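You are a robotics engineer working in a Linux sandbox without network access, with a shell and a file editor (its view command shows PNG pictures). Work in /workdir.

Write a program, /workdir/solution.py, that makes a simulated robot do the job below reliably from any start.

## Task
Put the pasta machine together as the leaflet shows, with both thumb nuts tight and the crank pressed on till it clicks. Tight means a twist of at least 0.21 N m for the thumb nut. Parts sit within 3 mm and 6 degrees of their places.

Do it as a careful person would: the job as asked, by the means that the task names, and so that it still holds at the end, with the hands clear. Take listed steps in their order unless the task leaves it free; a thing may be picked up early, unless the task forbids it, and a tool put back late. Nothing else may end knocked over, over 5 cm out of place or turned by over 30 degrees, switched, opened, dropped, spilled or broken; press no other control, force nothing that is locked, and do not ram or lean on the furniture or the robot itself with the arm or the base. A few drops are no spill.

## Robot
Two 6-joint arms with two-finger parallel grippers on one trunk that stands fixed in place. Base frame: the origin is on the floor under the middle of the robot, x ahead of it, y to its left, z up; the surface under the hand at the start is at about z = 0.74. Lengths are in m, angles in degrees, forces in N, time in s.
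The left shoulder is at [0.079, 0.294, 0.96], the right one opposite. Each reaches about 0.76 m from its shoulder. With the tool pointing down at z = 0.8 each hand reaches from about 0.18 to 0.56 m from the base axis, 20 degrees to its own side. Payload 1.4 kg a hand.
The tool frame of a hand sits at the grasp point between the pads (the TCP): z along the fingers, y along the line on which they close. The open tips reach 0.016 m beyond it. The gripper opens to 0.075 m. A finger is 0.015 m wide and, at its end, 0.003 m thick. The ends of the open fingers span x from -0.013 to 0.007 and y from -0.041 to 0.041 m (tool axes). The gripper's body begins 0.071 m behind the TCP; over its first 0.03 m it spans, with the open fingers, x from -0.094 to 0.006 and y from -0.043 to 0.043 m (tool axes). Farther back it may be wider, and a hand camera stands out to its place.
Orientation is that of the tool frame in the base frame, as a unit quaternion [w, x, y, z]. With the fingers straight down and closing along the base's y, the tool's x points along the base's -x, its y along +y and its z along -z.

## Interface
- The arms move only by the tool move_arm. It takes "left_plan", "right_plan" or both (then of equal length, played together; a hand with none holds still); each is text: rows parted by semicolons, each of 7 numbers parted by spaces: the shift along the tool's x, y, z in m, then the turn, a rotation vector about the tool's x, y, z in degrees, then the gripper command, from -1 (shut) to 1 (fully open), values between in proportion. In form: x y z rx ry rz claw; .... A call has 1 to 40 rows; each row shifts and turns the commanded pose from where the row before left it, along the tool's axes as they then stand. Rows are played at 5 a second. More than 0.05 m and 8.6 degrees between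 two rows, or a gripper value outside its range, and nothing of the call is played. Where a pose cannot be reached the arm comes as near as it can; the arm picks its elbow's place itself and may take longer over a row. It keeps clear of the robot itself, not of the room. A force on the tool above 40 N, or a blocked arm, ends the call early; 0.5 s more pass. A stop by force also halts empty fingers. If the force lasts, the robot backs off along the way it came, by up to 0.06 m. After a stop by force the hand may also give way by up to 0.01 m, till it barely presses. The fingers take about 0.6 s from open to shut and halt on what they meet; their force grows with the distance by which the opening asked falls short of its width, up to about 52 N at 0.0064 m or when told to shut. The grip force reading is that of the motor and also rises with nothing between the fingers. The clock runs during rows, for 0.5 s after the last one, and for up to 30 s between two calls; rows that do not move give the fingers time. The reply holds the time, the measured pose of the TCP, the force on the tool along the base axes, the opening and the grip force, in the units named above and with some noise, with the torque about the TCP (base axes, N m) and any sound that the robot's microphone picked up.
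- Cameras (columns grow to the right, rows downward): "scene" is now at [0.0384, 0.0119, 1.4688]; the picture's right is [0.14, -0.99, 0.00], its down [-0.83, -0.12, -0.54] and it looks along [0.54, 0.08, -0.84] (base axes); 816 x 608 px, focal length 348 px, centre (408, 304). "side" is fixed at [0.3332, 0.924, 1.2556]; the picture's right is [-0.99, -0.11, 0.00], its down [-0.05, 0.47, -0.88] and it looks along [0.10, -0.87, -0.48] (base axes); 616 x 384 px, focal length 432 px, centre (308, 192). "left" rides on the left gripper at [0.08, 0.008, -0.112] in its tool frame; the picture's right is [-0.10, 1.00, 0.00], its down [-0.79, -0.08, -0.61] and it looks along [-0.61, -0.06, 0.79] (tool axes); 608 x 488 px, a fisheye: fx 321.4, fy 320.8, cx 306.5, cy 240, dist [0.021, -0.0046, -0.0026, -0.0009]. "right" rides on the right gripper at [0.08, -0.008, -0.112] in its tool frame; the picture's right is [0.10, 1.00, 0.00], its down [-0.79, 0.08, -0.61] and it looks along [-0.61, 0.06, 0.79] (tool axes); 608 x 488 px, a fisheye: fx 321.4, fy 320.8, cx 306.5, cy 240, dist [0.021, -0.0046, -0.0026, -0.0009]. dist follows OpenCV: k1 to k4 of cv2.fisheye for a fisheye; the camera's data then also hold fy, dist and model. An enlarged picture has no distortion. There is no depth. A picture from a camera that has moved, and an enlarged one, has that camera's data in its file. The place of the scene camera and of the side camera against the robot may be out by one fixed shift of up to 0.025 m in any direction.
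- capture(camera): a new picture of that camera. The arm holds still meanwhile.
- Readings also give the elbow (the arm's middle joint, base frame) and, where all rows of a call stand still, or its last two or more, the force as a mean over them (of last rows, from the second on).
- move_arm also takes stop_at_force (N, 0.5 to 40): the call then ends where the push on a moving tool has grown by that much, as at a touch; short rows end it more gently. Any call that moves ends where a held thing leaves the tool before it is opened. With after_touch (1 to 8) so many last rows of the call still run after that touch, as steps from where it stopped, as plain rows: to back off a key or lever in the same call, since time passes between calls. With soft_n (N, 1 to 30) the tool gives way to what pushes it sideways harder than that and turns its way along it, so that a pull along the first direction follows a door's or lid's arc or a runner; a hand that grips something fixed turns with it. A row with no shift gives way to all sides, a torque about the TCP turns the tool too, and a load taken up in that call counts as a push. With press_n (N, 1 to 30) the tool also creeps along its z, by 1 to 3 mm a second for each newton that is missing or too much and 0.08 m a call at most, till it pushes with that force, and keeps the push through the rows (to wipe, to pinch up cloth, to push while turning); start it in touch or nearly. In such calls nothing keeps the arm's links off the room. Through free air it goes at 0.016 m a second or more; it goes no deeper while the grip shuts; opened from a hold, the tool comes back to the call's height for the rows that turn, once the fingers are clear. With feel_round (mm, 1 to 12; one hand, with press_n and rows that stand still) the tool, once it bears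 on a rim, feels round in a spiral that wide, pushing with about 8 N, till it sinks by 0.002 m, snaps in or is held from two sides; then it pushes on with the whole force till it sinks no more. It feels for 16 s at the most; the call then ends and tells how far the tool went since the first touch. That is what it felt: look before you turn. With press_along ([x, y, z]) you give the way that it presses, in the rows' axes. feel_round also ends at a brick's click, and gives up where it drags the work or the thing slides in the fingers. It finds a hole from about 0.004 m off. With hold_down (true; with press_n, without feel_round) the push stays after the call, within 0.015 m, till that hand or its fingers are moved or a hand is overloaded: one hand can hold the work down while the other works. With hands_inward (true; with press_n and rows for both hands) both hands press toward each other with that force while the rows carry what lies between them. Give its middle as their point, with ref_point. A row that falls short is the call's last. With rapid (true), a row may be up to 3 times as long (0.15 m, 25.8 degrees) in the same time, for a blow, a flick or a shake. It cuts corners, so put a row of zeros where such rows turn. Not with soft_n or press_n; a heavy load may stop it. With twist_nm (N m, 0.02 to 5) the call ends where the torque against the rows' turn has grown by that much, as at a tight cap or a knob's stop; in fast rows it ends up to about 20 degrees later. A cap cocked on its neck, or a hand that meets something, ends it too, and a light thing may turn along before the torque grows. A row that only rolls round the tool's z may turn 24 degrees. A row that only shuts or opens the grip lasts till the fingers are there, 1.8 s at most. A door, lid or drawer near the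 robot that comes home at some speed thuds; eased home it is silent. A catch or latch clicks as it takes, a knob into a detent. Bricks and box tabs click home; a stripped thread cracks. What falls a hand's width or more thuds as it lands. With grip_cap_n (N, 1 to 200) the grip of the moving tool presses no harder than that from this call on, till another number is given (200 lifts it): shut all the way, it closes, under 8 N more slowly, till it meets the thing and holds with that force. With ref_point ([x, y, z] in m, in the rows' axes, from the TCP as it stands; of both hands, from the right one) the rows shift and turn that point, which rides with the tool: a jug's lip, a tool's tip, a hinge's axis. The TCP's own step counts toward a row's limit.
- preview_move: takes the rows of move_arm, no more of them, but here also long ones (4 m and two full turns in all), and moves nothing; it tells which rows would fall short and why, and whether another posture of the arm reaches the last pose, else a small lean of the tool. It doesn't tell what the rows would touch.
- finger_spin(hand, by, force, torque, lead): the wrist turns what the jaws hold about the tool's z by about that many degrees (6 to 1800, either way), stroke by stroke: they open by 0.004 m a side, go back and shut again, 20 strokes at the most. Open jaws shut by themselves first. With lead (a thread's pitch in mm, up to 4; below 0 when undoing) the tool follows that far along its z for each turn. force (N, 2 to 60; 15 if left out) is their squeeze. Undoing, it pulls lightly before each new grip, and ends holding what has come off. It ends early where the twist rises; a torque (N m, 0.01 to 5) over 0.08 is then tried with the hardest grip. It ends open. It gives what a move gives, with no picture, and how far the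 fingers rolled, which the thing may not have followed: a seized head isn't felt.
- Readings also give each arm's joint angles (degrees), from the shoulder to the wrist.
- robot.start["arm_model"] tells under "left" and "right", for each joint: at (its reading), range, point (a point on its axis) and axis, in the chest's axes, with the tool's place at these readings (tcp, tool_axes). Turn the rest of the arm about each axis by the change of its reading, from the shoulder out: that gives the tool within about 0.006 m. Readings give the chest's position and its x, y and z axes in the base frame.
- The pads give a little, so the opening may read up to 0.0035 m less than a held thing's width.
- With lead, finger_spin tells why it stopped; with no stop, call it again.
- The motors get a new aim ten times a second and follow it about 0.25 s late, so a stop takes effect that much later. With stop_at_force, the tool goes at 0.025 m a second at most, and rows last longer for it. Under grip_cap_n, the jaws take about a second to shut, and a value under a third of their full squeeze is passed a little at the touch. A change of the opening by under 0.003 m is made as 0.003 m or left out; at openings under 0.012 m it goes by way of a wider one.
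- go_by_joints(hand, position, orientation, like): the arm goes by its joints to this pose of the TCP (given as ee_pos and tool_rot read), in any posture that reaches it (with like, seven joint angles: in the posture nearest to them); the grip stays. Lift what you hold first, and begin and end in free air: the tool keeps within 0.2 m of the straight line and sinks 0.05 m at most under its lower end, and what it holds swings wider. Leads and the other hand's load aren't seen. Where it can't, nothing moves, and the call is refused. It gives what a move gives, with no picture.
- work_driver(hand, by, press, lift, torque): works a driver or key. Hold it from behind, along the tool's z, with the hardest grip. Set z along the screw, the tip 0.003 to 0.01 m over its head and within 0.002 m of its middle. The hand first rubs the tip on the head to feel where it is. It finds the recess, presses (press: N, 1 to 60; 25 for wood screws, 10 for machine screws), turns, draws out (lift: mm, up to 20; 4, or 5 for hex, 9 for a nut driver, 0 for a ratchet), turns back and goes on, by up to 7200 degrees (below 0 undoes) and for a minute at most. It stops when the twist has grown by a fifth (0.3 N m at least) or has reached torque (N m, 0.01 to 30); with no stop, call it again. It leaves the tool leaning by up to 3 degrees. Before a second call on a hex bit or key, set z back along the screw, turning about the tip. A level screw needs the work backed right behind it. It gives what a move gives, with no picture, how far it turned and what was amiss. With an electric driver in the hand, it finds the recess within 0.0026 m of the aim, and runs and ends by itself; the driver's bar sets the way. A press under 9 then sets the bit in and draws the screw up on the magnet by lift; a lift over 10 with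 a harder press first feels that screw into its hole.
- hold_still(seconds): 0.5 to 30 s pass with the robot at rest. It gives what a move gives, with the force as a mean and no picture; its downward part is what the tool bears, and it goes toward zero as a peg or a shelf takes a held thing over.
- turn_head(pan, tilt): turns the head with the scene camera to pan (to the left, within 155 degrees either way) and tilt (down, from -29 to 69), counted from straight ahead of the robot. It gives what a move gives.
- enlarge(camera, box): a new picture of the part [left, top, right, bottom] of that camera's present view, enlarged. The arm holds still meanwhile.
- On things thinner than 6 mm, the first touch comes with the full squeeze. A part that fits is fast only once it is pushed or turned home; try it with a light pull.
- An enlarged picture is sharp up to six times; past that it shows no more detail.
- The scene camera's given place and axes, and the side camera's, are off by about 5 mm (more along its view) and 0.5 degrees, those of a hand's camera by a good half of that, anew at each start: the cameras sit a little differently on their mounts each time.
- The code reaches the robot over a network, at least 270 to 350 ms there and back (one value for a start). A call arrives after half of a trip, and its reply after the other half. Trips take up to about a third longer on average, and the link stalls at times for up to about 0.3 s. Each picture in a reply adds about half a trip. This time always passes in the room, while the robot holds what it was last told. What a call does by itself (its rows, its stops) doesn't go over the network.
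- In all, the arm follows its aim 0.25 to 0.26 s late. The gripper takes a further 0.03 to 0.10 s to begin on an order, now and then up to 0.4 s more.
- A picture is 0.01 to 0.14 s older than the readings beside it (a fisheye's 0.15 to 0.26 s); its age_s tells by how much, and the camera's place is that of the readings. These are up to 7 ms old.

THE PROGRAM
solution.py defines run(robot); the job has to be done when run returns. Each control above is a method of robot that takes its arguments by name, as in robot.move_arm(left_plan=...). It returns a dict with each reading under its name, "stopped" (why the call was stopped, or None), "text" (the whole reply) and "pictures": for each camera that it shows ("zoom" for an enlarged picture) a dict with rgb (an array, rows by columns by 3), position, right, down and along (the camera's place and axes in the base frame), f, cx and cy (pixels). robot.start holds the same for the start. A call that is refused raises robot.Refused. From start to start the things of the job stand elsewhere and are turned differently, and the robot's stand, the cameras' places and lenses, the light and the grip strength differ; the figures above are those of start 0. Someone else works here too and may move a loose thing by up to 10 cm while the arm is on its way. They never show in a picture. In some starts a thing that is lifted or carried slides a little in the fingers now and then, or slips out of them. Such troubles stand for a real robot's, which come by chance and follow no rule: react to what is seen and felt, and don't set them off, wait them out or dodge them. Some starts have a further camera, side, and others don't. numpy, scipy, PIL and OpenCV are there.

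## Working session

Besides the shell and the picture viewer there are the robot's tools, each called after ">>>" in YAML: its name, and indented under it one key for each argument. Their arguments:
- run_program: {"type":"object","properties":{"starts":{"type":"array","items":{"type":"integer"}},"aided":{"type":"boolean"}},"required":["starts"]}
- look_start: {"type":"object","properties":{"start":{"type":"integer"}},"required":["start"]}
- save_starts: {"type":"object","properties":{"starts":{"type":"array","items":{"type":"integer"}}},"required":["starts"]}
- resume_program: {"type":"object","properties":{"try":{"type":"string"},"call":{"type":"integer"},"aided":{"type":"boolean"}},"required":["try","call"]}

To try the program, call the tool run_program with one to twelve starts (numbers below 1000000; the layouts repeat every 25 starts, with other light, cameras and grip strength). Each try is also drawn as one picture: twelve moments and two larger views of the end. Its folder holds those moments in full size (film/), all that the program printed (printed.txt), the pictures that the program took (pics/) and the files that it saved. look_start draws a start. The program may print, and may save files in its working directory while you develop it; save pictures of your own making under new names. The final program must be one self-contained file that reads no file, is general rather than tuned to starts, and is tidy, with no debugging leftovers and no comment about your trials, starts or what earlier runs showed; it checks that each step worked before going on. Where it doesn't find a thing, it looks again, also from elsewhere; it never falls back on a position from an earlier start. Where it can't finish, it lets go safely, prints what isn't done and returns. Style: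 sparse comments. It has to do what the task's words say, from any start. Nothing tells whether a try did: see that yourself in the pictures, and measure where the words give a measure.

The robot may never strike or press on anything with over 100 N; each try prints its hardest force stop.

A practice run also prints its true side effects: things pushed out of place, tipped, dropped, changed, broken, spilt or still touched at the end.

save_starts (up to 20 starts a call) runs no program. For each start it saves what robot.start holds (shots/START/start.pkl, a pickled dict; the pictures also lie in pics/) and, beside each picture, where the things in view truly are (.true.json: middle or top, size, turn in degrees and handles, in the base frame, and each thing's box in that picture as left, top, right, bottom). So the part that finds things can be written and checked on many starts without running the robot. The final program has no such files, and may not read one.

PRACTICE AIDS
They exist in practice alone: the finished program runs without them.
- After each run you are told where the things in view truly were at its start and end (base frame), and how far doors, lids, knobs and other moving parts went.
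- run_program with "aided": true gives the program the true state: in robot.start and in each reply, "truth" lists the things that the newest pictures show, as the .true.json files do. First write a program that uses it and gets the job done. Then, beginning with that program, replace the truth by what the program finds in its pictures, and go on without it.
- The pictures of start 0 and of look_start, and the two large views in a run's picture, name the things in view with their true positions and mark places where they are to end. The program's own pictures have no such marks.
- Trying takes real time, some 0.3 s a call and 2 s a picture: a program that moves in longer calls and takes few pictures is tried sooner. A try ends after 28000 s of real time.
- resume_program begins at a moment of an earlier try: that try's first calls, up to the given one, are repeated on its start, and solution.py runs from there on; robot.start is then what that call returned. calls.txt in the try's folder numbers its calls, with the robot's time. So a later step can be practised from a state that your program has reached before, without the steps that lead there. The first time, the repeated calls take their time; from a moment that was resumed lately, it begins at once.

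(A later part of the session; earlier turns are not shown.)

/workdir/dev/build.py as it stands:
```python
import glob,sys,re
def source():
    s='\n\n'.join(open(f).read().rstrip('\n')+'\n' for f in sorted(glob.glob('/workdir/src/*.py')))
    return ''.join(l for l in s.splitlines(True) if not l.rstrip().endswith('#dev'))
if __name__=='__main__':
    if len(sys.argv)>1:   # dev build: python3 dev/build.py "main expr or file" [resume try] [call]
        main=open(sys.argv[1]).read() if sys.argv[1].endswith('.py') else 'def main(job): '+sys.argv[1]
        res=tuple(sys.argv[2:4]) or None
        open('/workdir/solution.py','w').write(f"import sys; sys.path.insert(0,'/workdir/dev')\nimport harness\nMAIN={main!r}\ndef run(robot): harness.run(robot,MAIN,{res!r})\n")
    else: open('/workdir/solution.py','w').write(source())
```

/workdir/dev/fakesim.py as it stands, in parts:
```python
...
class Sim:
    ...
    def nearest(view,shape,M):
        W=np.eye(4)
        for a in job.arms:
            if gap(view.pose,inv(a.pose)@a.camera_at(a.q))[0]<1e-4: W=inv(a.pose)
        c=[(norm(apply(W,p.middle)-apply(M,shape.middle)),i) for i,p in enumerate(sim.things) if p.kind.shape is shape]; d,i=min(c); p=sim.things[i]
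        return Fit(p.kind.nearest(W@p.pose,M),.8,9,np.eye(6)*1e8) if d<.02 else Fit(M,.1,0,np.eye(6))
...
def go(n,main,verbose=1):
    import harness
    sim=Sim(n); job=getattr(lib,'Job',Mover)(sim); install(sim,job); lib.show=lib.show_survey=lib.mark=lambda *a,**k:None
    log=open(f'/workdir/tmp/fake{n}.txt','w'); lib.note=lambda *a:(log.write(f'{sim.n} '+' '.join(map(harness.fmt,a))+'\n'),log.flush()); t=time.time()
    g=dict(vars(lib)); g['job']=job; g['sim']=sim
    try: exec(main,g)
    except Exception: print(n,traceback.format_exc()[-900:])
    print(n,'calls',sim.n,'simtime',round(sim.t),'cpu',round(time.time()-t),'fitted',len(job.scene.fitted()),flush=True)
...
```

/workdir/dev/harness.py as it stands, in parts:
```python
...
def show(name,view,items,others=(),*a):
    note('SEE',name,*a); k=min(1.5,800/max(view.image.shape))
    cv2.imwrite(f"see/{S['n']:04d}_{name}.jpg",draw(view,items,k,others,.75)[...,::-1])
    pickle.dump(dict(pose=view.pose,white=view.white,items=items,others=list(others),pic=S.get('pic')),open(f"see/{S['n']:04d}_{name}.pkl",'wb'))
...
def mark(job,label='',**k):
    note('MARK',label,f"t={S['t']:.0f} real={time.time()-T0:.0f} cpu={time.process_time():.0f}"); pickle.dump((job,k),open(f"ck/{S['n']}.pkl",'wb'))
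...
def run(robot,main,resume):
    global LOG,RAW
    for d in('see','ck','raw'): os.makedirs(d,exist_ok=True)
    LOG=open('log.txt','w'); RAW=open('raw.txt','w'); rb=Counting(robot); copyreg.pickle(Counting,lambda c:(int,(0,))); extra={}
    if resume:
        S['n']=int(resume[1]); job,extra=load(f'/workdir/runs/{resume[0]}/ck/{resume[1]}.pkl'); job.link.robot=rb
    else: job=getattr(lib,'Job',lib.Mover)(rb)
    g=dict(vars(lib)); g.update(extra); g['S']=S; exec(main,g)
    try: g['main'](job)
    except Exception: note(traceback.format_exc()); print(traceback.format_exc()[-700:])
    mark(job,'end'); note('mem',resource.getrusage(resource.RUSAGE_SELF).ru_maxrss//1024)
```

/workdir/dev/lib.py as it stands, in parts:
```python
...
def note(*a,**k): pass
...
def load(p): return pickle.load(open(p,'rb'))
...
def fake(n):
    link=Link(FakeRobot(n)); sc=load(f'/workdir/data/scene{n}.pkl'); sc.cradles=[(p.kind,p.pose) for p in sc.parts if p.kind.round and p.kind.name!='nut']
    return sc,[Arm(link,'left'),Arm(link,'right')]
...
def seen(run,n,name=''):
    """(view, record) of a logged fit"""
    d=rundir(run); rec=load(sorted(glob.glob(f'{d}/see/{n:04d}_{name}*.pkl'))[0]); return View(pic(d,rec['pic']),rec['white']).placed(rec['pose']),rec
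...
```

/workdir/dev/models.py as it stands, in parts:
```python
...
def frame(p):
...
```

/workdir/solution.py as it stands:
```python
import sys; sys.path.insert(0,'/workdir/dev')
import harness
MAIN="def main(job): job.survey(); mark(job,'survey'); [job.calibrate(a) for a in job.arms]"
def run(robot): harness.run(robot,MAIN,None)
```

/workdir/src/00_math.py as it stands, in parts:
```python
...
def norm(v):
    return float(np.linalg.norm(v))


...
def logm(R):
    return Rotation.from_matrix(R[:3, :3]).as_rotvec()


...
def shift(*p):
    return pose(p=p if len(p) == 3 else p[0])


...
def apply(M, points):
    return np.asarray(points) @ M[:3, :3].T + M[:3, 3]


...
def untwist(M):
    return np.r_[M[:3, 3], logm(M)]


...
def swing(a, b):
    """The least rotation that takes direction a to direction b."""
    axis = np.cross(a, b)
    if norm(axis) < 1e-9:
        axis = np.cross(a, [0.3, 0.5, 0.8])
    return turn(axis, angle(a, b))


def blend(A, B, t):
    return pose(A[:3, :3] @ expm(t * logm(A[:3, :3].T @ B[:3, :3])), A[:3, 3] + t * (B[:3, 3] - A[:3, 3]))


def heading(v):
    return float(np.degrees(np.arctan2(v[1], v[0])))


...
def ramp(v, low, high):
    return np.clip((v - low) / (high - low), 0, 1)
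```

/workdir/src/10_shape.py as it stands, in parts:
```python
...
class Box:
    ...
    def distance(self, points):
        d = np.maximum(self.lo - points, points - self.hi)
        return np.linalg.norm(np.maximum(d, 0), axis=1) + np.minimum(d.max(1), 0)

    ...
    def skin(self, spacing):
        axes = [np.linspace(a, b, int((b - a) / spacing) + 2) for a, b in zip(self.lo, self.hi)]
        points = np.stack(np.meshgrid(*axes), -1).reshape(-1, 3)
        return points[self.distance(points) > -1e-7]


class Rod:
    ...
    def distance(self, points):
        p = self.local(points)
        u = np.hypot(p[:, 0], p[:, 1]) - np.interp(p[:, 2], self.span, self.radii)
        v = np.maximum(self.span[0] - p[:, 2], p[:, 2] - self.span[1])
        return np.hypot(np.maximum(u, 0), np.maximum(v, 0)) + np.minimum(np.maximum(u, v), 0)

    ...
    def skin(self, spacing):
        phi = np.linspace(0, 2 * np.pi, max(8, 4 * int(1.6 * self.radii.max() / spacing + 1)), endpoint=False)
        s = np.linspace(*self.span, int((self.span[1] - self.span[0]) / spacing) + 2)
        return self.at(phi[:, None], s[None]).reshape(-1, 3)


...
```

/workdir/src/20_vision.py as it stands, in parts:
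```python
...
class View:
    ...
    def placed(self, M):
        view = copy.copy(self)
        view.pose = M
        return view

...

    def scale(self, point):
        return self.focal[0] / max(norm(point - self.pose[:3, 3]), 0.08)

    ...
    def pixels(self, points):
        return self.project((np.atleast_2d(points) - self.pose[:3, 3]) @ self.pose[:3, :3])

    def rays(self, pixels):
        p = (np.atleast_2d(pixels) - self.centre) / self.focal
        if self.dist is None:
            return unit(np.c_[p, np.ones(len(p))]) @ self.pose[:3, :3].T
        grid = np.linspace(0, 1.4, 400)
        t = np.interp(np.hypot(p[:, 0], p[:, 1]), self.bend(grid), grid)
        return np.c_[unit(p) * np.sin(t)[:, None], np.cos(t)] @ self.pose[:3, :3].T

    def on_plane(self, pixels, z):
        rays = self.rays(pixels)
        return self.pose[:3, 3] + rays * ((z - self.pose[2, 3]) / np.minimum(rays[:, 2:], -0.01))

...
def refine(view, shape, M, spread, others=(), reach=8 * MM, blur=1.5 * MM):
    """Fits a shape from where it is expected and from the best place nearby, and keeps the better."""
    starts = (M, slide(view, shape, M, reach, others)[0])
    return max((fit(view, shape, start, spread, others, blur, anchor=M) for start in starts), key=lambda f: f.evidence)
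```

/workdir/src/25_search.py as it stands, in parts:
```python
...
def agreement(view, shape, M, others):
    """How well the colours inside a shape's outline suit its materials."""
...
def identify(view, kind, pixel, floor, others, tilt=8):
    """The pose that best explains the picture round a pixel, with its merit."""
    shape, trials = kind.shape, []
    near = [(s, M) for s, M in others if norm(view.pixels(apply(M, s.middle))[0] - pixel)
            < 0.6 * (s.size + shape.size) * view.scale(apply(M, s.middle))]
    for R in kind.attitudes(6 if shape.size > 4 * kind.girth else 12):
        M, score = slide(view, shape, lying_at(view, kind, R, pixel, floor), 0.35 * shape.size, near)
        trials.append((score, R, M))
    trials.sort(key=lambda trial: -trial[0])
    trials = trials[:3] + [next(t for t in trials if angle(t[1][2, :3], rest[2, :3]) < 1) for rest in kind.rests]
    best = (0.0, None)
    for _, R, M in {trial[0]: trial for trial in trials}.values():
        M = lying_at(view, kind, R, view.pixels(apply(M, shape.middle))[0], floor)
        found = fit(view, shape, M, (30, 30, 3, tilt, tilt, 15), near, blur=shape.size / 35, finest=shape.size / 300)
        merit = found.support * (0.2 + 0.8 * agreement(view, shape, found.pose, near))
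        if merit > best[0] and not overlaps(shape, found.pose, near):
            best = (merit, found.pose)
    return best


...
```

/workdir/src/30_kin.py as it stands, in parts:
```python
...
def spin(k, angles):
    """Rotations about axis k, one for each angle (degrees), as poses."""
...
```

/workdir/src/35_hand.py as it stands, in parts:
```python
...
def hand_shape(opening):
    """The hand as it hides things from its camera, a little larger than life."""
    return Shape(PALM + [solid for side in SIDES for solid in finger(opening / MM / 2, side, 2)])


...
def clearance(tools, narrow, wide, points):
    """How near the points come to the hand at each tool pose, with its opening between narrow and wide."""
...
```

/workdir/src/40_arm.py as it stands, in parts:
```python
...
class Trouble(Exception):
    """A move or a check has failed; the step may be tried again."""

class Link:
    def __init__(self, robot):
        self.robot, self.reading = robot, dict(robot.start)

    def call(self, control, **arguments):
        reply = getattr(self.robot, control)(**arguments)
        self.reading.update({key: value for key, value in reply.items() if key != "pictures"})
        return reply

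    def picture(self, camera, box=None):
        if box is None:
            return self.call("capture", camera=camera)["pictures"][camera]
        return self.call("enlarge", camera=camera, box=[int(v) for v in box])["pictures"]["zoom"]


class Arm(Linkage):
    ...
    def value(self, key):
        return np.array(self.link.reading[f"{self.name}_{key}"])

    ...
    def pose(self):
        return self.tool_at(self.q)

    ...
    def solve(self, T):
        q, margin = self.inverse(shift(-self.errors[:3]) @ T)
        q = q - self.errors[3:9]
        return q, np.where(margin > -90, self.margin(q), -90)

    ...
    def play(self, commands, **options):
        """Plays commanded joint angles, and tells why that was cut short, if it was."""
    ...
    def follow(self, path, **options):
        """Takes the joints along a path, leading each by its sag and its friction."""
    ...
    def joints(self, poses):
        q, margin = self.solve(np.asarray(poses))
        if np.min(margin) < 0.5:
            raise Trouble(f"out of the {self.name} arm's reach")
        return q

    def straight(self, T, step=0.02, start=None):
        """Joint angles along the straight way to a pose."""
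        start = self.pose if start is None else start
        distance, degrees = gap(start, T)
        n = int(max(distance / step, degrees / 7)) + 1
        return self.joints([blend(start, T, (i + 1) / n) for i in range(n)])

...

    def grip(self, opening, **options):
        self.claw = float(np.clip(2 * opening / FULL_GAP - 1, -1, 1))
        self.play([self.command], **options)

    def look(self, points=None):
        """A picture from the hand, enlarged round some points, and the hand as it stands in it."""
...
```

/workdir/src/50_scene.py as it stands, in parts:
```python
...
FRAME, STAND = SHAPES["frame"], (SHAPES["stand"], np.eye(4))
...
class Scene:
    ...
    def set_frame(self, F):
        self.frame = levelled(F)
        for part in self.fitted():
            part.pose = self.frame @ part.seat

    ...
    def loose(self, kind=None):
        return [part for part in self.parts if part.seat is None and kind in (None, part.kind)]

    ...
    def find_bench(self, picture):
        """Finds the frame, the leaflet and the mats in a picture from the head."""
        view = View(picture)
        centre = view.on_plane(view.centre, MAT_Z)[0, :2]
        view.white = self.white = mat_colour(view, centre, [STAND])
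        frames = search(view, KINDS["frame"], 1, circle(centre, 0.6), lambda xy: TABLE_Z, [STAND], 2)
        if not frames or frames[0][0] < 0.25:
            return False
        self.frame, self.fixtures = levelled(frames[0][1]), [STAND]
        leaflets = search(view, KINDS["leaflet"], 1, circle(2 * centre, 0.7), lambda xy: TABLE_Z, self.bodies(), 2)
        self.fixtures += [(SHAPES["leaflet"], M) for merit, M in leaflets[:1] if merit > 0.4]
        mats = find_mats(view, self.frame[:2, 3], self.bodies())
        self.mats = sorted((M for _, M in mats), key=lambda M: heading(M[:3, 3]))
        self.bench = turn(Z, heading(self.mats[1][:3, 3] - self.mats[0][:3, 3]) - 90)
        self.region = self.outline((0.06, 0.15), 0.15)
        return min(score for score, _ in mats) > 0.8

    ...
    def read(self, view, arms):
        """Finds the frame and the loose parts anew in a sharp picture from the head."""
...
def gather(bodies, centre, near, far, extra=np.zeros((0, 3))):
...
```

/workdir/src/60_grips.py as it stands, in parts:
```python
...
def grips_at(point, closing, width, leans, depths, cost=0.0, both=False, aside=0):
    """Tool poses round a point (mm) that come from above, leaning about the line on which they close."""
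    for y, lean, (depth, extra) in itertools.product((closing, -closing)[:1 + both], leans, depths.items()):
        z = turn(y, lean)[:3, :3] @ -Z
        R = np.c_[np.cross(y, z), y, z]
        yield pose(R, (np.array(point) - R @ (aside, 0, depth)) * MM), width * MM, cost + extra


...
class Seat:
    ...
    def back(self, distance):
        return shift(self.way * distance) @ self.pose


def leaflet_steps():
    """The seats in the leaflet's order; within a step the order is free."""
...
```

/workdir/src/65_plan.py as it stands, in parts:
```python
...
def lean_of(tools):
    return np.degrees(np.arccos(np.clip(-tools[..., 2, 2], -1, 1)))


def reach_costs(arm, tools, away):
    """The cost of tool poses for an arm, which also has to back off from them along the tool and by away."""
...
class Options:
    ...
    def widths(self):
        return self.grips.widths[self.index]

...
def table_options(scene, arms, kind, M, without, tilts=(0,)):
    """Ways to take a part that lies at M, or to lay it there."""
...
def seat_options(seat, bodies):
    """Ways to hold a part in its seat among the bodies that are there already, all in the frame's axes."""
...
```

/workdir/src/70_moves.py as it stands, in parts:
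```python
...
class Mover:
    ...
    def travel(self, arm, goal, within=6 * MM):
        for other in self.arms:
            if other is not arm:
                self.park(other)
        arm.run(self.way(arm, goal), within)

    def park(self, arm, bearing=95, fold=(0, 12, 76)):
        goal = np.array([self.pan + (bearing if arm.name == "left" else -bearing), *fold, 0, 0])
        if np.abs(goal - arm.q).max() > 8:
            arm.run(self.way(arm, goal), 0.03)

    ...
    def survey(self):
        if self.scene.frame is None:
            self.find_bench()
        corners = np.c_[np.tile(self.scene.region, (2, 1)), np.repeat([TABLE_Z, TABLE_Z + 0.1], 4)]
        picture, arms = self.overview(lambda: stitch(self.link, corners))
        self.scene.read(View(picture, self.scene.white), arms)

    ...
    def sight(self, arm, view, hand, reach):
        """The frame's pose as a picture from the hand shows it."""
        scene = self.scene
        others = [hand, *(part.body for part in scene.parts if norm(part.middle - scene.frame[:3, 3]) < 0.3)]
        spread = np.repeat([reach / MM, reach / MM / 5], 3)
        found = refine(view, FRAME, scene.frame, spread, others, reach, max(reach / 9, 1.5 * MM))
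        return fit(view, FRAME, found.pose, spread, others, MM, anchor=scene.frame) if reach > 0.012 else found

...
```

View /workdir/tmp/m.png

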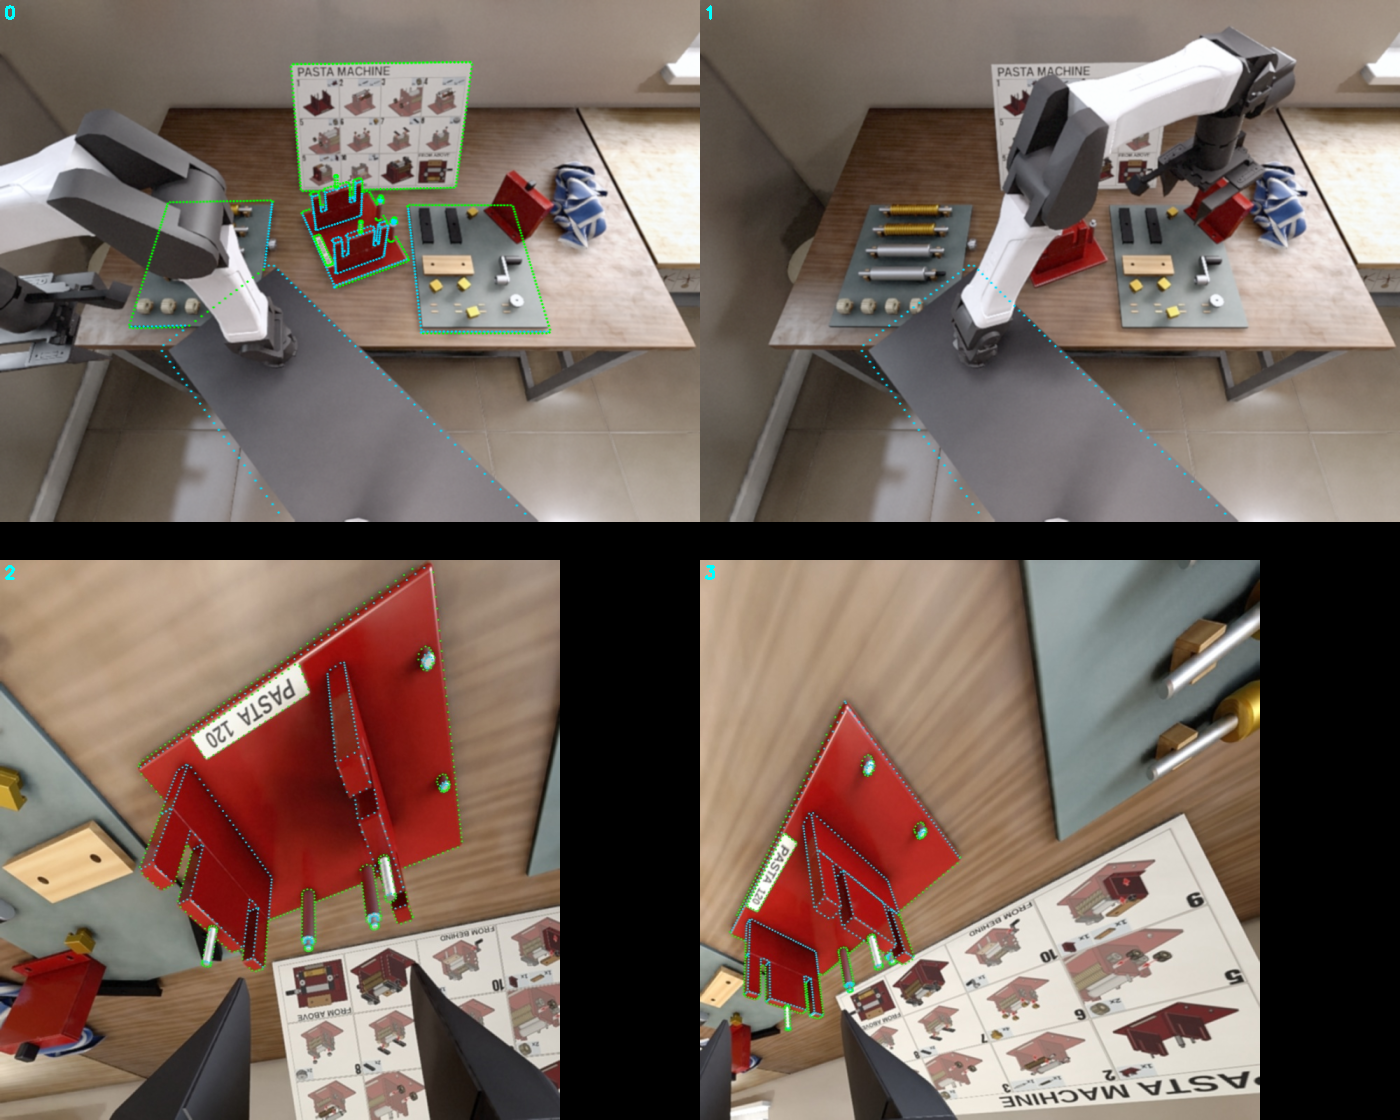

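```bash
cd /workdir
python3 - <<'E'
s=open('src/50_scene.py').read()
s=s.replace("for score, _ in mats) > 0.8","for score, _ in mats) > 0.55")
open('src/50_scene.py','w').write(s)
s=open('src/70_moves.py').read()
s=s.replace('''        goal = np.array([self.pan + (bearing if arm.name == "left" else -bearing), *fold, 0, 0])
''','''        goal = np.clip([self.pan + (bearing if arm.name == "left" else -bearing), *fold, 0, 0], arm.low + 6, arm.high - 6)
''')
open('src/70_moves.py','w').write(s)
s=open('src/20_vision.py').read()
s=s.replace('''    def scale(self, point):''','''    def cropped(self, pixel, half):
        view = copy.copy(self)
        left, top = np.clip(pixel - half, 0, np.array(self.image.shape[1::-1]) - 32).astype(int)
        right, bottom = np.maximum(pixel + half, 32).astype(int)
        view.image = self.image[top:bottom, left:right].copy()
        view.centre, view.cache = self.centre - (left, top), {}
        return view

    def scale(self, point):''')
open('src/20_vision.py','w').write(s)
s=open('src/25_search.py').read()
s=s.replace('''    shape, trials = kind.shape, []
''','''    shape, trials = kind.shape, []
    view, ray = view.cropped(pixel, 1.1 * shape.size * view.scale(view.on_plane(pixel, MAT_Z)[0]) + 20), view.rays(pixel)
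    pixel = view.pixels(view.pose[:3, 3] + ray)[0]
''')
open('src/25_search.py','w').write(s)
E
cat > src/67_stand.py <<'E'
# ---------------------------------------------------------------- where the frame should stand

def rated_steps():
    """The leaflet's steps, each seat with the ways to hold its part when all parts before it are in."""
    steps, bodies = leaflet_steps(), [(FRAME, UPRIGHT)]
    for step in steps:
        for seat in step:
            seat.options = seat_options(seat, bodies + [(s.kind.shape, s.pose) for s in step if s is not seat])
        bodies += [(seat.kind.shape, seat.pose) for seat in step]
    return steps


def takings(scene, arms, part):
    return table_options(scene, arms, part.kind, part.pose, part, (0,) if part.kind.round else (0, -10, 10, -20, 20))


def standing_costs(scene, arms, seats, poses):
    """How well each pose of the frame suits the seats that are still empty."""
    total, parts = np.zeros(len(poses)), scene.loose()
    bare = copy.copy(scene)
    bare.frame = None
    for part in parts:
        local = np.einsum("nji,nj->ni", poses[:, :3, :3], part.middle - poses[:, :3, 3])
        tall = Box((-57, 87), (-78, 85), (-9, 170), RED).distance(local)
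        total += 12 * (1 - ramp(tall, 0.04, 0.11)) ** 2
    for seat in seats:
        part, options = next((p for p in parts if p.kind is seat.kind), None), seat.options
        supply = np.full((len(arms), len(options.grips.costs)), RELAY + (15 if seat.kind.round else 3))
        if part:
            parts.remove(part)
            supply = np.minimum(supply, takings(bare, arms, part).holds)
        best = np.full(len(poses), 100.0)
        for arm, offered in zip(arms, supply):
            costs = options.costs + offered[options.index]
            order = np.argsort(costs)
            unlike = np.unique(np.round(options.tools[order, :3, 0:3:2] * 4).reshape(-1, 6), axis=0, return_index=True)[1]
            few = order[np.sort(unlike)[:36]]
            tools = poses[:, None] @ shift(seat.way * seat.entry) @ options.tools[few]
            best = np.minimum(best, (costs[few] + reach_costs(arm, tools, 0.02 * Z)).min(1))
        total += best
    return total


class Slides:
    """A grid of poses for the frame on the table, and the cheapest way to slide it to each."""

    STEP, TURN, SIZE, HOME = 15 * MM, 15, (27, 17, 24), (20, 8, 0)
    HOLDS = np.array([G for x in PLATES for G, _, _ in grips_at((x, MID_Y, 113), X, 12, (0, -22, 22), {0: 0}, both=True)])

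    def __init__(self, scene, arms):
        self.scene, self.arms = scene, arms
        cells = np.indices(self.SIZE).reshape(3, -1).T
        self.poses, n = self.pose_at(cells), len(cells)
        self.home = np.ravel_multi_index(self.HOME, self.SIZE)
        self.obstacles = self.outlines()
        self.room = self.room_at(self.poses)
        free = np.flatnonzero(self.room > min(6 * MM, self.room[self.home] - 2 * MM))
        tight = 4 * (1 - ramp(self.room, 0, 0.022)) ** 2
        links = []
        for layer, (arm, G) in enumerate(itertools.product(arms, self.HOLDS), 1):
            costs = np.full(n, np.inf)
            costs[free] = reach_costs(arm, self.poses[free] @ G, LIFT * Z) / 8 + tight[free] + lean_of(G) / 300
            held = np.flatnonzero(np.isfinite(costs))
            links += [(held, layer * n + held, np.full(len(held), 2.0)), (layer * n + held, held, np.full(len(held), 0.01))]
            for move in np.vstack([np.eye(3), -np.eye(3)]).astype(int):
                onward = np.ravel_multi_index((cells[held] + move).T, self.SIZE, mode=("clip", "clip", "wrap"))
                ok = np.isfinite(costs[onward]) & (onward != held)
                links.append((layer * n + held[ok], layer * n + onward[ok], (0.06 + costs[onward[ok]]) * (1 + abs(move[2]))))
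        sources, targets, costs = map(np.concatenate, zip(*links))
        graph = coo_matrix((costs, (sources, targets)), shape=[(layer + 1) * n] * 2).tocsr()
        costs, self.before = csgraph.dijkstra(graph, indices=self.home, return_predecessors=True)
        self.costs, self.coarse = costs[:n], np.all((cells - self.HOME)[:, :2] % 2 == 0, axis=1)

    def pose_at(self, cells):
        steps = cells - np.array(self.HOME)
        poses = spin(2, steps[:, 2] * self.TURN) @ pose(self.scene.frame)
        poses[:, :3, 3] = self.scene.frame[:3, 3] + steps[:, :2] * self.STEP @ self.scene.bench[:3, :2].T
        return poses

    def outlines(self):
        scene, bench = self.scene, self.scene.bench
        near = min(apply(inv(bench) @ M, SHAPES["mat"].corners)[:, 0].min() for M in scene.mats) - 0.04
        edge = apply(bench, np.linspace((near, -1, 0), (near, 1, 0), 200))
        things = gather([*scene.fixtures, *(part.body for part in scene.loose())], scene.frame[:3, 3], 0, 0.55, scene.cloth)
        points = np.vstack([edge, things[things[:, 2] < TABLE_Z + 0.17],
                            *(apply(M, SHAPES["mat"].skin(10 * MM)) for M in scene.mats)])[:, :2]
        return points[np.unique(np.round(points / 0.008), axis=0, return_index=True)[1]]

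    def room_at(self, poses):
        points = self.obstacles[np.all(np.abs(self.obstacles - poses[:, :2, 3].mean(0)) < 0.42, axis=1)]
        room = []
        for M in np.array_split(np.float32(poses), len(poses) // 200 + 1):
            x, y = (M[:, :2, :2].transpose(0, 2, 1) @ (np.float32(points.T) - M[:, :2, 3:])).transpose(1, 0, 2)
            room.append(np.maximum(np.abs(x) - FRAME.hi[0], np.abs(y) - FRAME.hi[1]).min(1))
        return np.concatenate(room)

    def best(self, seats):
        cells = np.flatnonzero(np.isfinite(self.costs) & self.coarse)
        costs = standing_costs(self.scene, self.arms, seats, self.poses[cells]) + 0.6 * self.costs[cells]
        costs += 6 * (1 - ramp(self.room[cells], 0, 0.03))
        note("stand", costs[cells == self.home], costs.min(), self.costs[cells[costs.argmin()]], self.poses[cells[costs.argmin()]][:2, 3], heading(self.poses[cells[costs.argmin()]][:3, 0]))  #dev
        return cells[costs.argmin()]

    def legs(self, cell):
        """The way to a cell as pulls, each with an arm, its hold on the frame, and the frame's poses."""
        nodes, n = [cell], len(self.poses)
        while nodes[-1] != self.home:
            nodes.append(self.before[nodes[-1]])
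        for layer, group in itertools.groupby(nodes[::-1], lambda node: node // n):
            if layer:
                arm, hold = divmod(layer - 1, len(self.HOLDS))
                yield self.arms[arm], self.HOLDS[hold], self.poses[np.array(list(group)) % n]
E
cat > dev/t_stand.py <<'E'
import lib,harness
from lib import *
lib.note=lambda *a:print(' '.join(map(harness.fmt,a)),end=' ')
steps=rated_steps(); seats=sum(steps,[])
for n in eval(sys.argv[1]):
    sc,arms=fake(n); t=time.time(); print(n,harness.fmt(sc.frame[:2,3]),round(heading(sc.frame[:3,0])),end=' '); S=Slides(sc,arms); c=S.best(seats)
    print([(a.name[0],len(p)) for a,G,p in S.legs(c)],'room %.0f %.0f'%(S.room[S.home]*1e3,S.room[c]*1e3),'%.0fs'%(time.time()-t))
E
cd dev; python3 t_stand.py LAYOUTS
```

```text
0 [0.52 0.07] -84 stand [360.76] 96.09 9.79 [0.40 0.09] 95.65 [('l', 13), ('l', 13)] room 37 6 1s
1 [0.48 0.18] -36 stand [483.57] 89.62 3.93 [0.36 0.12] 173.53 [('l', 23)] room 28 25 1s
2 [0.47 0.23] 33 stand [205.70] 79.11 5.46 [0.41 0.23] -102.39 [('l', 5), ('l', 12)] room 22 26 1s
3 [0.42 0.19] 171 stand [190.44] 70.16 6.02 [0.30 0.16] -83.58 [('l', 26)] room 44 11 1s
5 [0.52 0.06] -151 stand [581.58] 125.71 3.77 [0.46 0.08] -120.90 [('l', 9)] room 38 16 1s
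6 [0.44 0.10] -86 stand [188.87] 49.82 11.59 [0.32 0.04] 94.30 [('l', 18), ('l', 12)] room 34 6 1s
7 [0.42 -0.08] -165 stand [355.39] 46.09 2.84 [0.39 -0.05] -104.84 [('r', 9)] room 37 19 1s
8 [0.52 0.01] -5 stand [807.49] 54.85 6.80 [0.37 0.01] 85.41 [('l', 19)] room 48 9 1s
9 [0.43 0.24] -65 stand [112.87] 86.16 2.85 [0.43 0.27] -154.55 [('l', 9)] room 35 34 1s
10 [0.52 -0.04] 8 stand [713.36] 64.04 4.54 [0.40 -0.07] 112.65 [('r', 18)] room 34 23 1s
11 [0.55 0.01] -120 stand [405.10] 87.59 4.11 [0.43 0.01] -104.94 [('r', 10)] room 22 12 1s
12 [0.50 0.15] 166 stand [756.12] 80.44 2.73 [0.38 0.12] -179.44 [('l', 12)] room 30 34 1s
13 [0.35 -0.01] 23 stand [161.87] 40.66 5.90 [0.32 -0.01] 173.30 [('r', 9), ('l', 9)] room 19 26 1s
14 [0.41 -0.12] 0 stand [163.99] 45.95 2.49 [0.32 -0.09] -0.09496 [('r', 9)] room 17 39 1s
15 [0.49 -0.22] -176 stand [778.57] 119.69 4.18 [0.37 -0.22] 4.08 [('r', 23)] room 61 35 1s
16 [0.41 0.19] 43 stand [70.51] 56.04 2.88 [0.38 0.19] 133.05 [('l', 9)] room 20 20 1s
17 [0.55 0.04] 4 stand [913.02] 56.28 5.99 [0.40 0.04] -101.17 [('l', 5), ('l', 14)] room 49 38 1s
18 [0.54 0.16] 178 stand [762.20] 67.18 2.73 [0.39 0.13] 178.46 [('l', 13)] room 43 22 1s
19 [0.57 0.14] 174 stand [944.26] 247.08 6.96 [0.48 0.14] -81.17 [('l', 16)] room 29 7 1s
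20 [0.45 0.08] 89 stand [213.30] 76.80 2.67 [0.33 0.05] 89.23 [('l', 11)] room 33 20 1s
21 [0.44 -0.13] 79 stand [220.49] 67.33 5.39 [0.38 -0.13] -115.58 [('r', 24)] room 35 31 1s
22 [0.32 0.11] -82 stand [57.01] 55.27 4.11 [0.32 0.05] 172.63 [('l', 16)] room 37 12 1s
24 [0.50 0.08] -86 stand [202.54] 116.23 2.97 [0.44 0.05] -100.64 [('l', 8)] room 31 17 1s
```

```bash
cd /workdir; cat > src/75_hands.py <<'E'
# ---------------------------------------------------------------- taking, laying down, and sliding the frame

def merit_of(view, shape, found, others):
    return found.support * (0.2 + 0.8 * agreement(view, shape, found.pose, others))


def padded(shape, M, margin):
    return apply(M, shape.corners + margin * np.sign(shape.corners - shape.middle))


class Handler(Mover):
    def backed(self, arm, T, direction, distance):
        """A tool pose moved along a direction, as far as the arm reaches up to a distance."""
        poses = np.array([shift(direction * d) @ T for d in np.linspace(distance, 0, 7)])
        return poses[np.argmax(arm.solve(poses)[1] > 2)]

    def neighbours(self, part, radius=0.16):
        return [(shape, M) for shape, M in self.scene.bodies(part)
                if shape.bound.distance(apply(inv(M), [part.middle]))[0] < radius]

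    def spot(self, arm, part):
        """Looks at a loose part from the hand, corrects its pose, and tells whether it was there."""
        kind, shape, scene = part.kind, part.kind.shape, self.scene
        view, hand = arm.look(padded(shape, part.pose, 0.012))
        others = [hand, *self.neighbours(part)]
        found = refine(view, shape, part.pose, (12, 12, 2, 6, 6, 8), others, 0.018)
        merit, M = merit_of(view, shape, found, others), found.pose
        if merit < 0.6:
            rival, N = identify(view, kind, view.pixels(apply(M, shape.middle))[0], scene.floor, others)
            merit, M = (rival, N) if rival > merit + 0.05 else (merit, M)
        show("spot", view, [(shape, M)], others, kind.name, merit, found.support, (apply(M, shape.middle) - part.middle) / MM, gap(kind.nearest(M, part.pose), part.pose)[1])  #dev
        if merit < 0.22:
            return False
        part.pose, part.merit = kind.nearest(M, part.pose), merit
        return True

    def take(self, arm, part, grip, T):
        """Looks at a part, takes it by the grip of this number near the tool pose T, and lifts it."""
        width = GRIPS[part.kind.name].widths[grip]
        arm.claw = 1.0
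        self.travel(arm, arm.joints(self.backed(arm, T, -T[:3, 2], STAND_OFF)), 4 * MM)
        if not self.spot(arm, part):
            raise Missing(part)
        options = takings(self.scene, [arm], part)
        apart = np.linalg.norm((options.tools - T)[:, :3, :3], axis=(1, 2))
        costs = np.where((options.index == grip) & (apart < 0.6), options.rated[0] + 4 * apart, np.inf)
        if not np.isfinite(costs.min(initial=np.inf)) or gap(options.tools[costs.argmin()], T)[0] > 0.02:
            raise Trouble(f"the {part.kind.name} lies otherwise than planned for")
        T, like = options.tools[costs.argmin()], options.parts[costs.argmin()]
        room = clearance(T[None], width, width + TAKE_GAP, self.scene.points(part.middle, part))[0]
        arm.set_opening(width + TAKE_GAP + np.clip(room - 3 * MM, 0, 4 * MM))
        arm.go(T @ shift(-0.022 * Z), 1.5 * MM)
        arm.go(T, 1.2 * MM, 0.008)
        note("at grip", untwist(inv(T) @ arm.pose)[:3] / MM, arm.sag)  #dev
        arm.grip(0)
        note("gripped", arm.opening / MM, width / MM, untwist(inv(T) @ arm.pose)[:3] / MM)  #dev
        if not -5 * MM < arm.opening - width < 2.5 * MM:
            self.let_go(arm, width + TAKE_GAP)
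            raise Trouble(f"the {part.kind.name} was not gripped")
        part.pose = like
        held = inv(arm.pose) @ like
        planned = inv(GRIPS[part.kind.name].tools[grip])
        arm.load = Load(part, self.squared(held, planned), arm.opening)
        arm.go(self.backed(arm, arm.pose, Z, LIFT), 4 * MM, 0.012)
        note("lifted", arm.opening / MM, arm.sag, arm.value("ft_force"))  #dev
        self.check_load(arm)

    @staticmethod
    def squared(held, planned):
        """A part's pose in the hand, once the fingers have turned and centred it."""
        M = swing(held[:3, :3] @ planned[1, :3], Y) @ held
        return shift(-apply(M, inv(planned)[:3, 3])[1] * Y) @ M

    def check_load(self, arm):
        part = arm.load.part
        if arm.opening < arm.load.width - 3.5 * MM:
            arm.load = None
            self.scene.parts.remove(part)
            raise Lost(part)
        part.pose = arm.pose @ arm.load.pose

    def study_load(self, arm, view=None, spread=(3, 0.7, 3, 1.5, 6, 1.5)):
        """Measures how the part sits in the hand."""
        self.check_load(arm)
        part, held, width = arm.load
        shape = part.kind.shape
        view = view or arm.look(padded(shape, arm.pose @ held, 5 * MM))[0]
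        view, others = view.placed(inv(arm.pose) @ view.pose), [(hand_shape(arm.opening), UPRIGHT)]
        found = refine(view, shape, held, spread, others, 6 * MM, MM)
        show("held", view, [(shape, found.pose)], others, part.kind.name, found.support, (apply(found.pose, shape.middle) - apply(held, shape.middle)) / MM, np.degrees(logm(part.kind.nearest(found.pose, held) @ inv(held))))  #dev
        if found.support > 0.25:
            arm.load = Load(part, part.kind.nearest(found.pose, held), width)
        self.check_load(arm)
        return found

    def let_go(self, arm, opening, back=0.045):
        """Eases the arm, opens the hand and draws it back."""
        if arm.load:
            arm.load.part.pose = arm.pose @ arm.load.pose
        arm.load = None
        arm.grip(opening)
        T = arm.pose
        arm.go(self.backed(arm, T, -T[:3, 2], back), 8 * MM, 0.012)

    def lay(self, arm, M):
        """Lays the held part down at the pose M."""
        part = arm.load.part
        T = M @ inv(arm.load.pose)
        self.travel(arm, arm.joints(self.backed(arm, T, Z, LIFT)))
        self.study_load(arm)
        T = M @ inv(arm.load.pose)
        arm.go(shift(5 * MM * Z) @ T, 1.5 * MM, 0.012)
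        arm.touch(T, -Z, 4 * MM)
        note("laid", untwist(inv(T) @ arm.pose)[:3] / MM, (arm.pose - T)[:3, 3] / MM)  #dev
        self.let_go(arm, arm.load.width + TAKE_GAP, STAND_OFF)
        part.pose = M

    def check_frame(self, arm, reach=0.02):
        """Corrects the frame's pose by a picture from the hand, and tells whether it was there."""
        view, hand = arm.look(padded(FRAME, self.scene.frame, 0))
        found = self.sight(arm, view, hand, reach)
        show("frame", view, [(FRAME, found.pose)], [hand], found.support, gap(found.pose, self.scene.frame))  #dev
        if found.support > 0.35:
            self.scene.set_frame(found.pose)
        return found.support > 0.35

    def pull(self, arm, hold, poses):
        """Grips a side plate and slides the frame through some poses."""
        scene = self.scene
        arm.claw = 1.0
        T = scene.frame @ hold
        self.travel(arm, arm.joints(self.backed(arm, T, Z, 0.085)))
        if not self.check_frame(arm):
            raise Trouble("the frame is not where it was")
        T = scene.frame @ hold
        arm.set_opening(0.034)
        arm.go(shift(0.04 * Z) @ T, 3 * MM)
        arm.go(T, 2 * MM)
        arm.grip(0)
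        try:
            if not 7 * MM < arm.opening < 15 * MM:
                raise Trouble("the frame was not gripped")
            held, sag = inv(arm.pose) @ scene.frame, arm.sag
            smooth = [blend(poses[max(i - 1, 0)], poses[min(i + 1, len(poses) - 1)], 0.5) for i in range(len(poses) - 1)]
            for chunk in np.array_split(np.array([*smooth, poses[-1]]), len(poses) // 6 + 1):
                stopped = arm.follow(arm.joints(shift(0.01 * Z) @ chunk @ inv(held)))
                scene.set_frame(arm.pose @ held)
                note("pulled", gap(scene.frame, chunk[-1]), (arm.pose @ held)[2, :4], arm.value("ft_force"), stopped)  #dev
                if stopped or gap(scene.frame, chunk[-1])[0] > 0.04:
                    raise Trouble("the frame sticks")
            arm.follow(arm.joints(shift(0.01 * Z) @ blend(scene.frame, poses[-1], 1.9) @ inv(held))[None])
            scene.set_frame(arm.pose @ held)
            arm.follow(arm.joints(scene.frame @ inv(held))[None])
            scene.set_frame(arm.pose @ held)
            note("pull ends", gap(scene.frame, poses[-1]))  #dev
        finally:
            arm.grip(0.034)
            arm.go(self.backed(arm, arm.pose, Z, 0.07), 8 * MM)
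E
python3 - <<'E'
s=open('/workdir/src/40_arm.py').read()
s=s.replace('''class Link:''','''class Missing(Trouble):
    """A part is not where it was seen."""


class Lost(Trouble):
    """A part has slipped out of the hand."""


class Link:''')
s=s.replace('''    def grip(self, opening, **options):
        self.claw = float(np.clip(2 * opening / FULL_GAP - 1, -1, 1))
        self.play([self.command], **options)
''','''    def touch(self, T, direction, beyond, step=0.004):
        """Moves to a pose at which something should be met, and aims a little beyond it."""
        return self.follow(self.straight(shift(direction * beyond) @ T, step))

    def set_opening(self, opening):
        self.claw = float(np.clip(2 * opening / FULL_GAP - 1, -1, 1))

    def grip(self, opening, **options):
        self.set_opening(opening)
        self.play([self.command], **options)
''')
open('/workdir/src/40_arm.py','w').write(s)
E
cat > dev/m1.py <<'E'
def main(job):
    job.steps=rated_steps(); S_=Slides(job.scene,job.arms)
    for arm,hold,poses in S_.legs(S_.best(sum(job.steps,[]))): job.pull(arm,hold,poses); mark(job,'pulled')
    job.survey(); mark(job,'survey')
E
sed -i "s/job=getattr(lib,'Job',lib.Mover)(rb)/job=getattr(lib,'Job',lib.Handler)(rb)/; s/; job.link.robot=rb/; job.link.robot=rb; job.__class__=getattr(lib,'Job',lib.Handler)/" dev/harness.py; sed -i "s/getattr(lib,'Job',Mover)/getattr(lib,'Job',Handler)/" dev/fakesim.py
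cd dev; python3 fakesim.py "[0,7]" "job.survey(); [job.calibrate(a) for a in job.arms]; exec(open('m1.py').read()); main(job)"; cat ../tmp/fake0.txt | cut -c1-200; cd ..; python3 dev/build.py dev/m1.py 016_start0 61
```

```text
0 calls 88 simtime 123 cpu 3 fitted 0
7 calls 66 simtime 90 cpu 3 fitted 0
28 calibrated left 8 [0.00 0.00 0.00] [0.00 0.00 0.00 0.00 0.00 0.00] [0.00 0.00 0.00 0.00 0.00 0.00] [0.00 0.00 0.00 0.00 0.00 0.00 0.00 0.00]
53 calibrated right 8 [0.00 0.00 0.00] [0.00 0.00 0.00 0.00 0.00 0.00] [0.00 0.00 0.00 0.00 0.00 0.00] [0.00 0.00 0.00 0.00 0.00 0.00 0.00 0.00]
53 stand [360.76] 96.09 9.79 [0.40 0.09] 95.65
64 pulled (0.002015 0.11) [0.01 0.00 1.00 0.75] [-0.90 0.30 0.40] None
65 pulled (0.002086 0.09898) [0.00 0.00 1.00 0.75] [-0.90 0.30 0.40] None
66 pulled (0.001553 0.41) [-0.00 0.01 1.00 0.75] [-0.90 0.30 0.40] None
68 pull ends (0.007937 1.16)
80 pulled (0.00295 4.61e-05) [0.00 -0.00 1.00 0.75] [-0.90 0.30 0.40] None
81 pulled (0.001438 0.0004861) [-0.00 -0.01 1.00 0.75] [-0.90 0.30 0.40] None
82 pulled (0.001464 0.12) [-0.00 -0.01 1.00 0.75] [-0.90 0.30 0.40] None
84 pull ends (0.006116 0.91)
```

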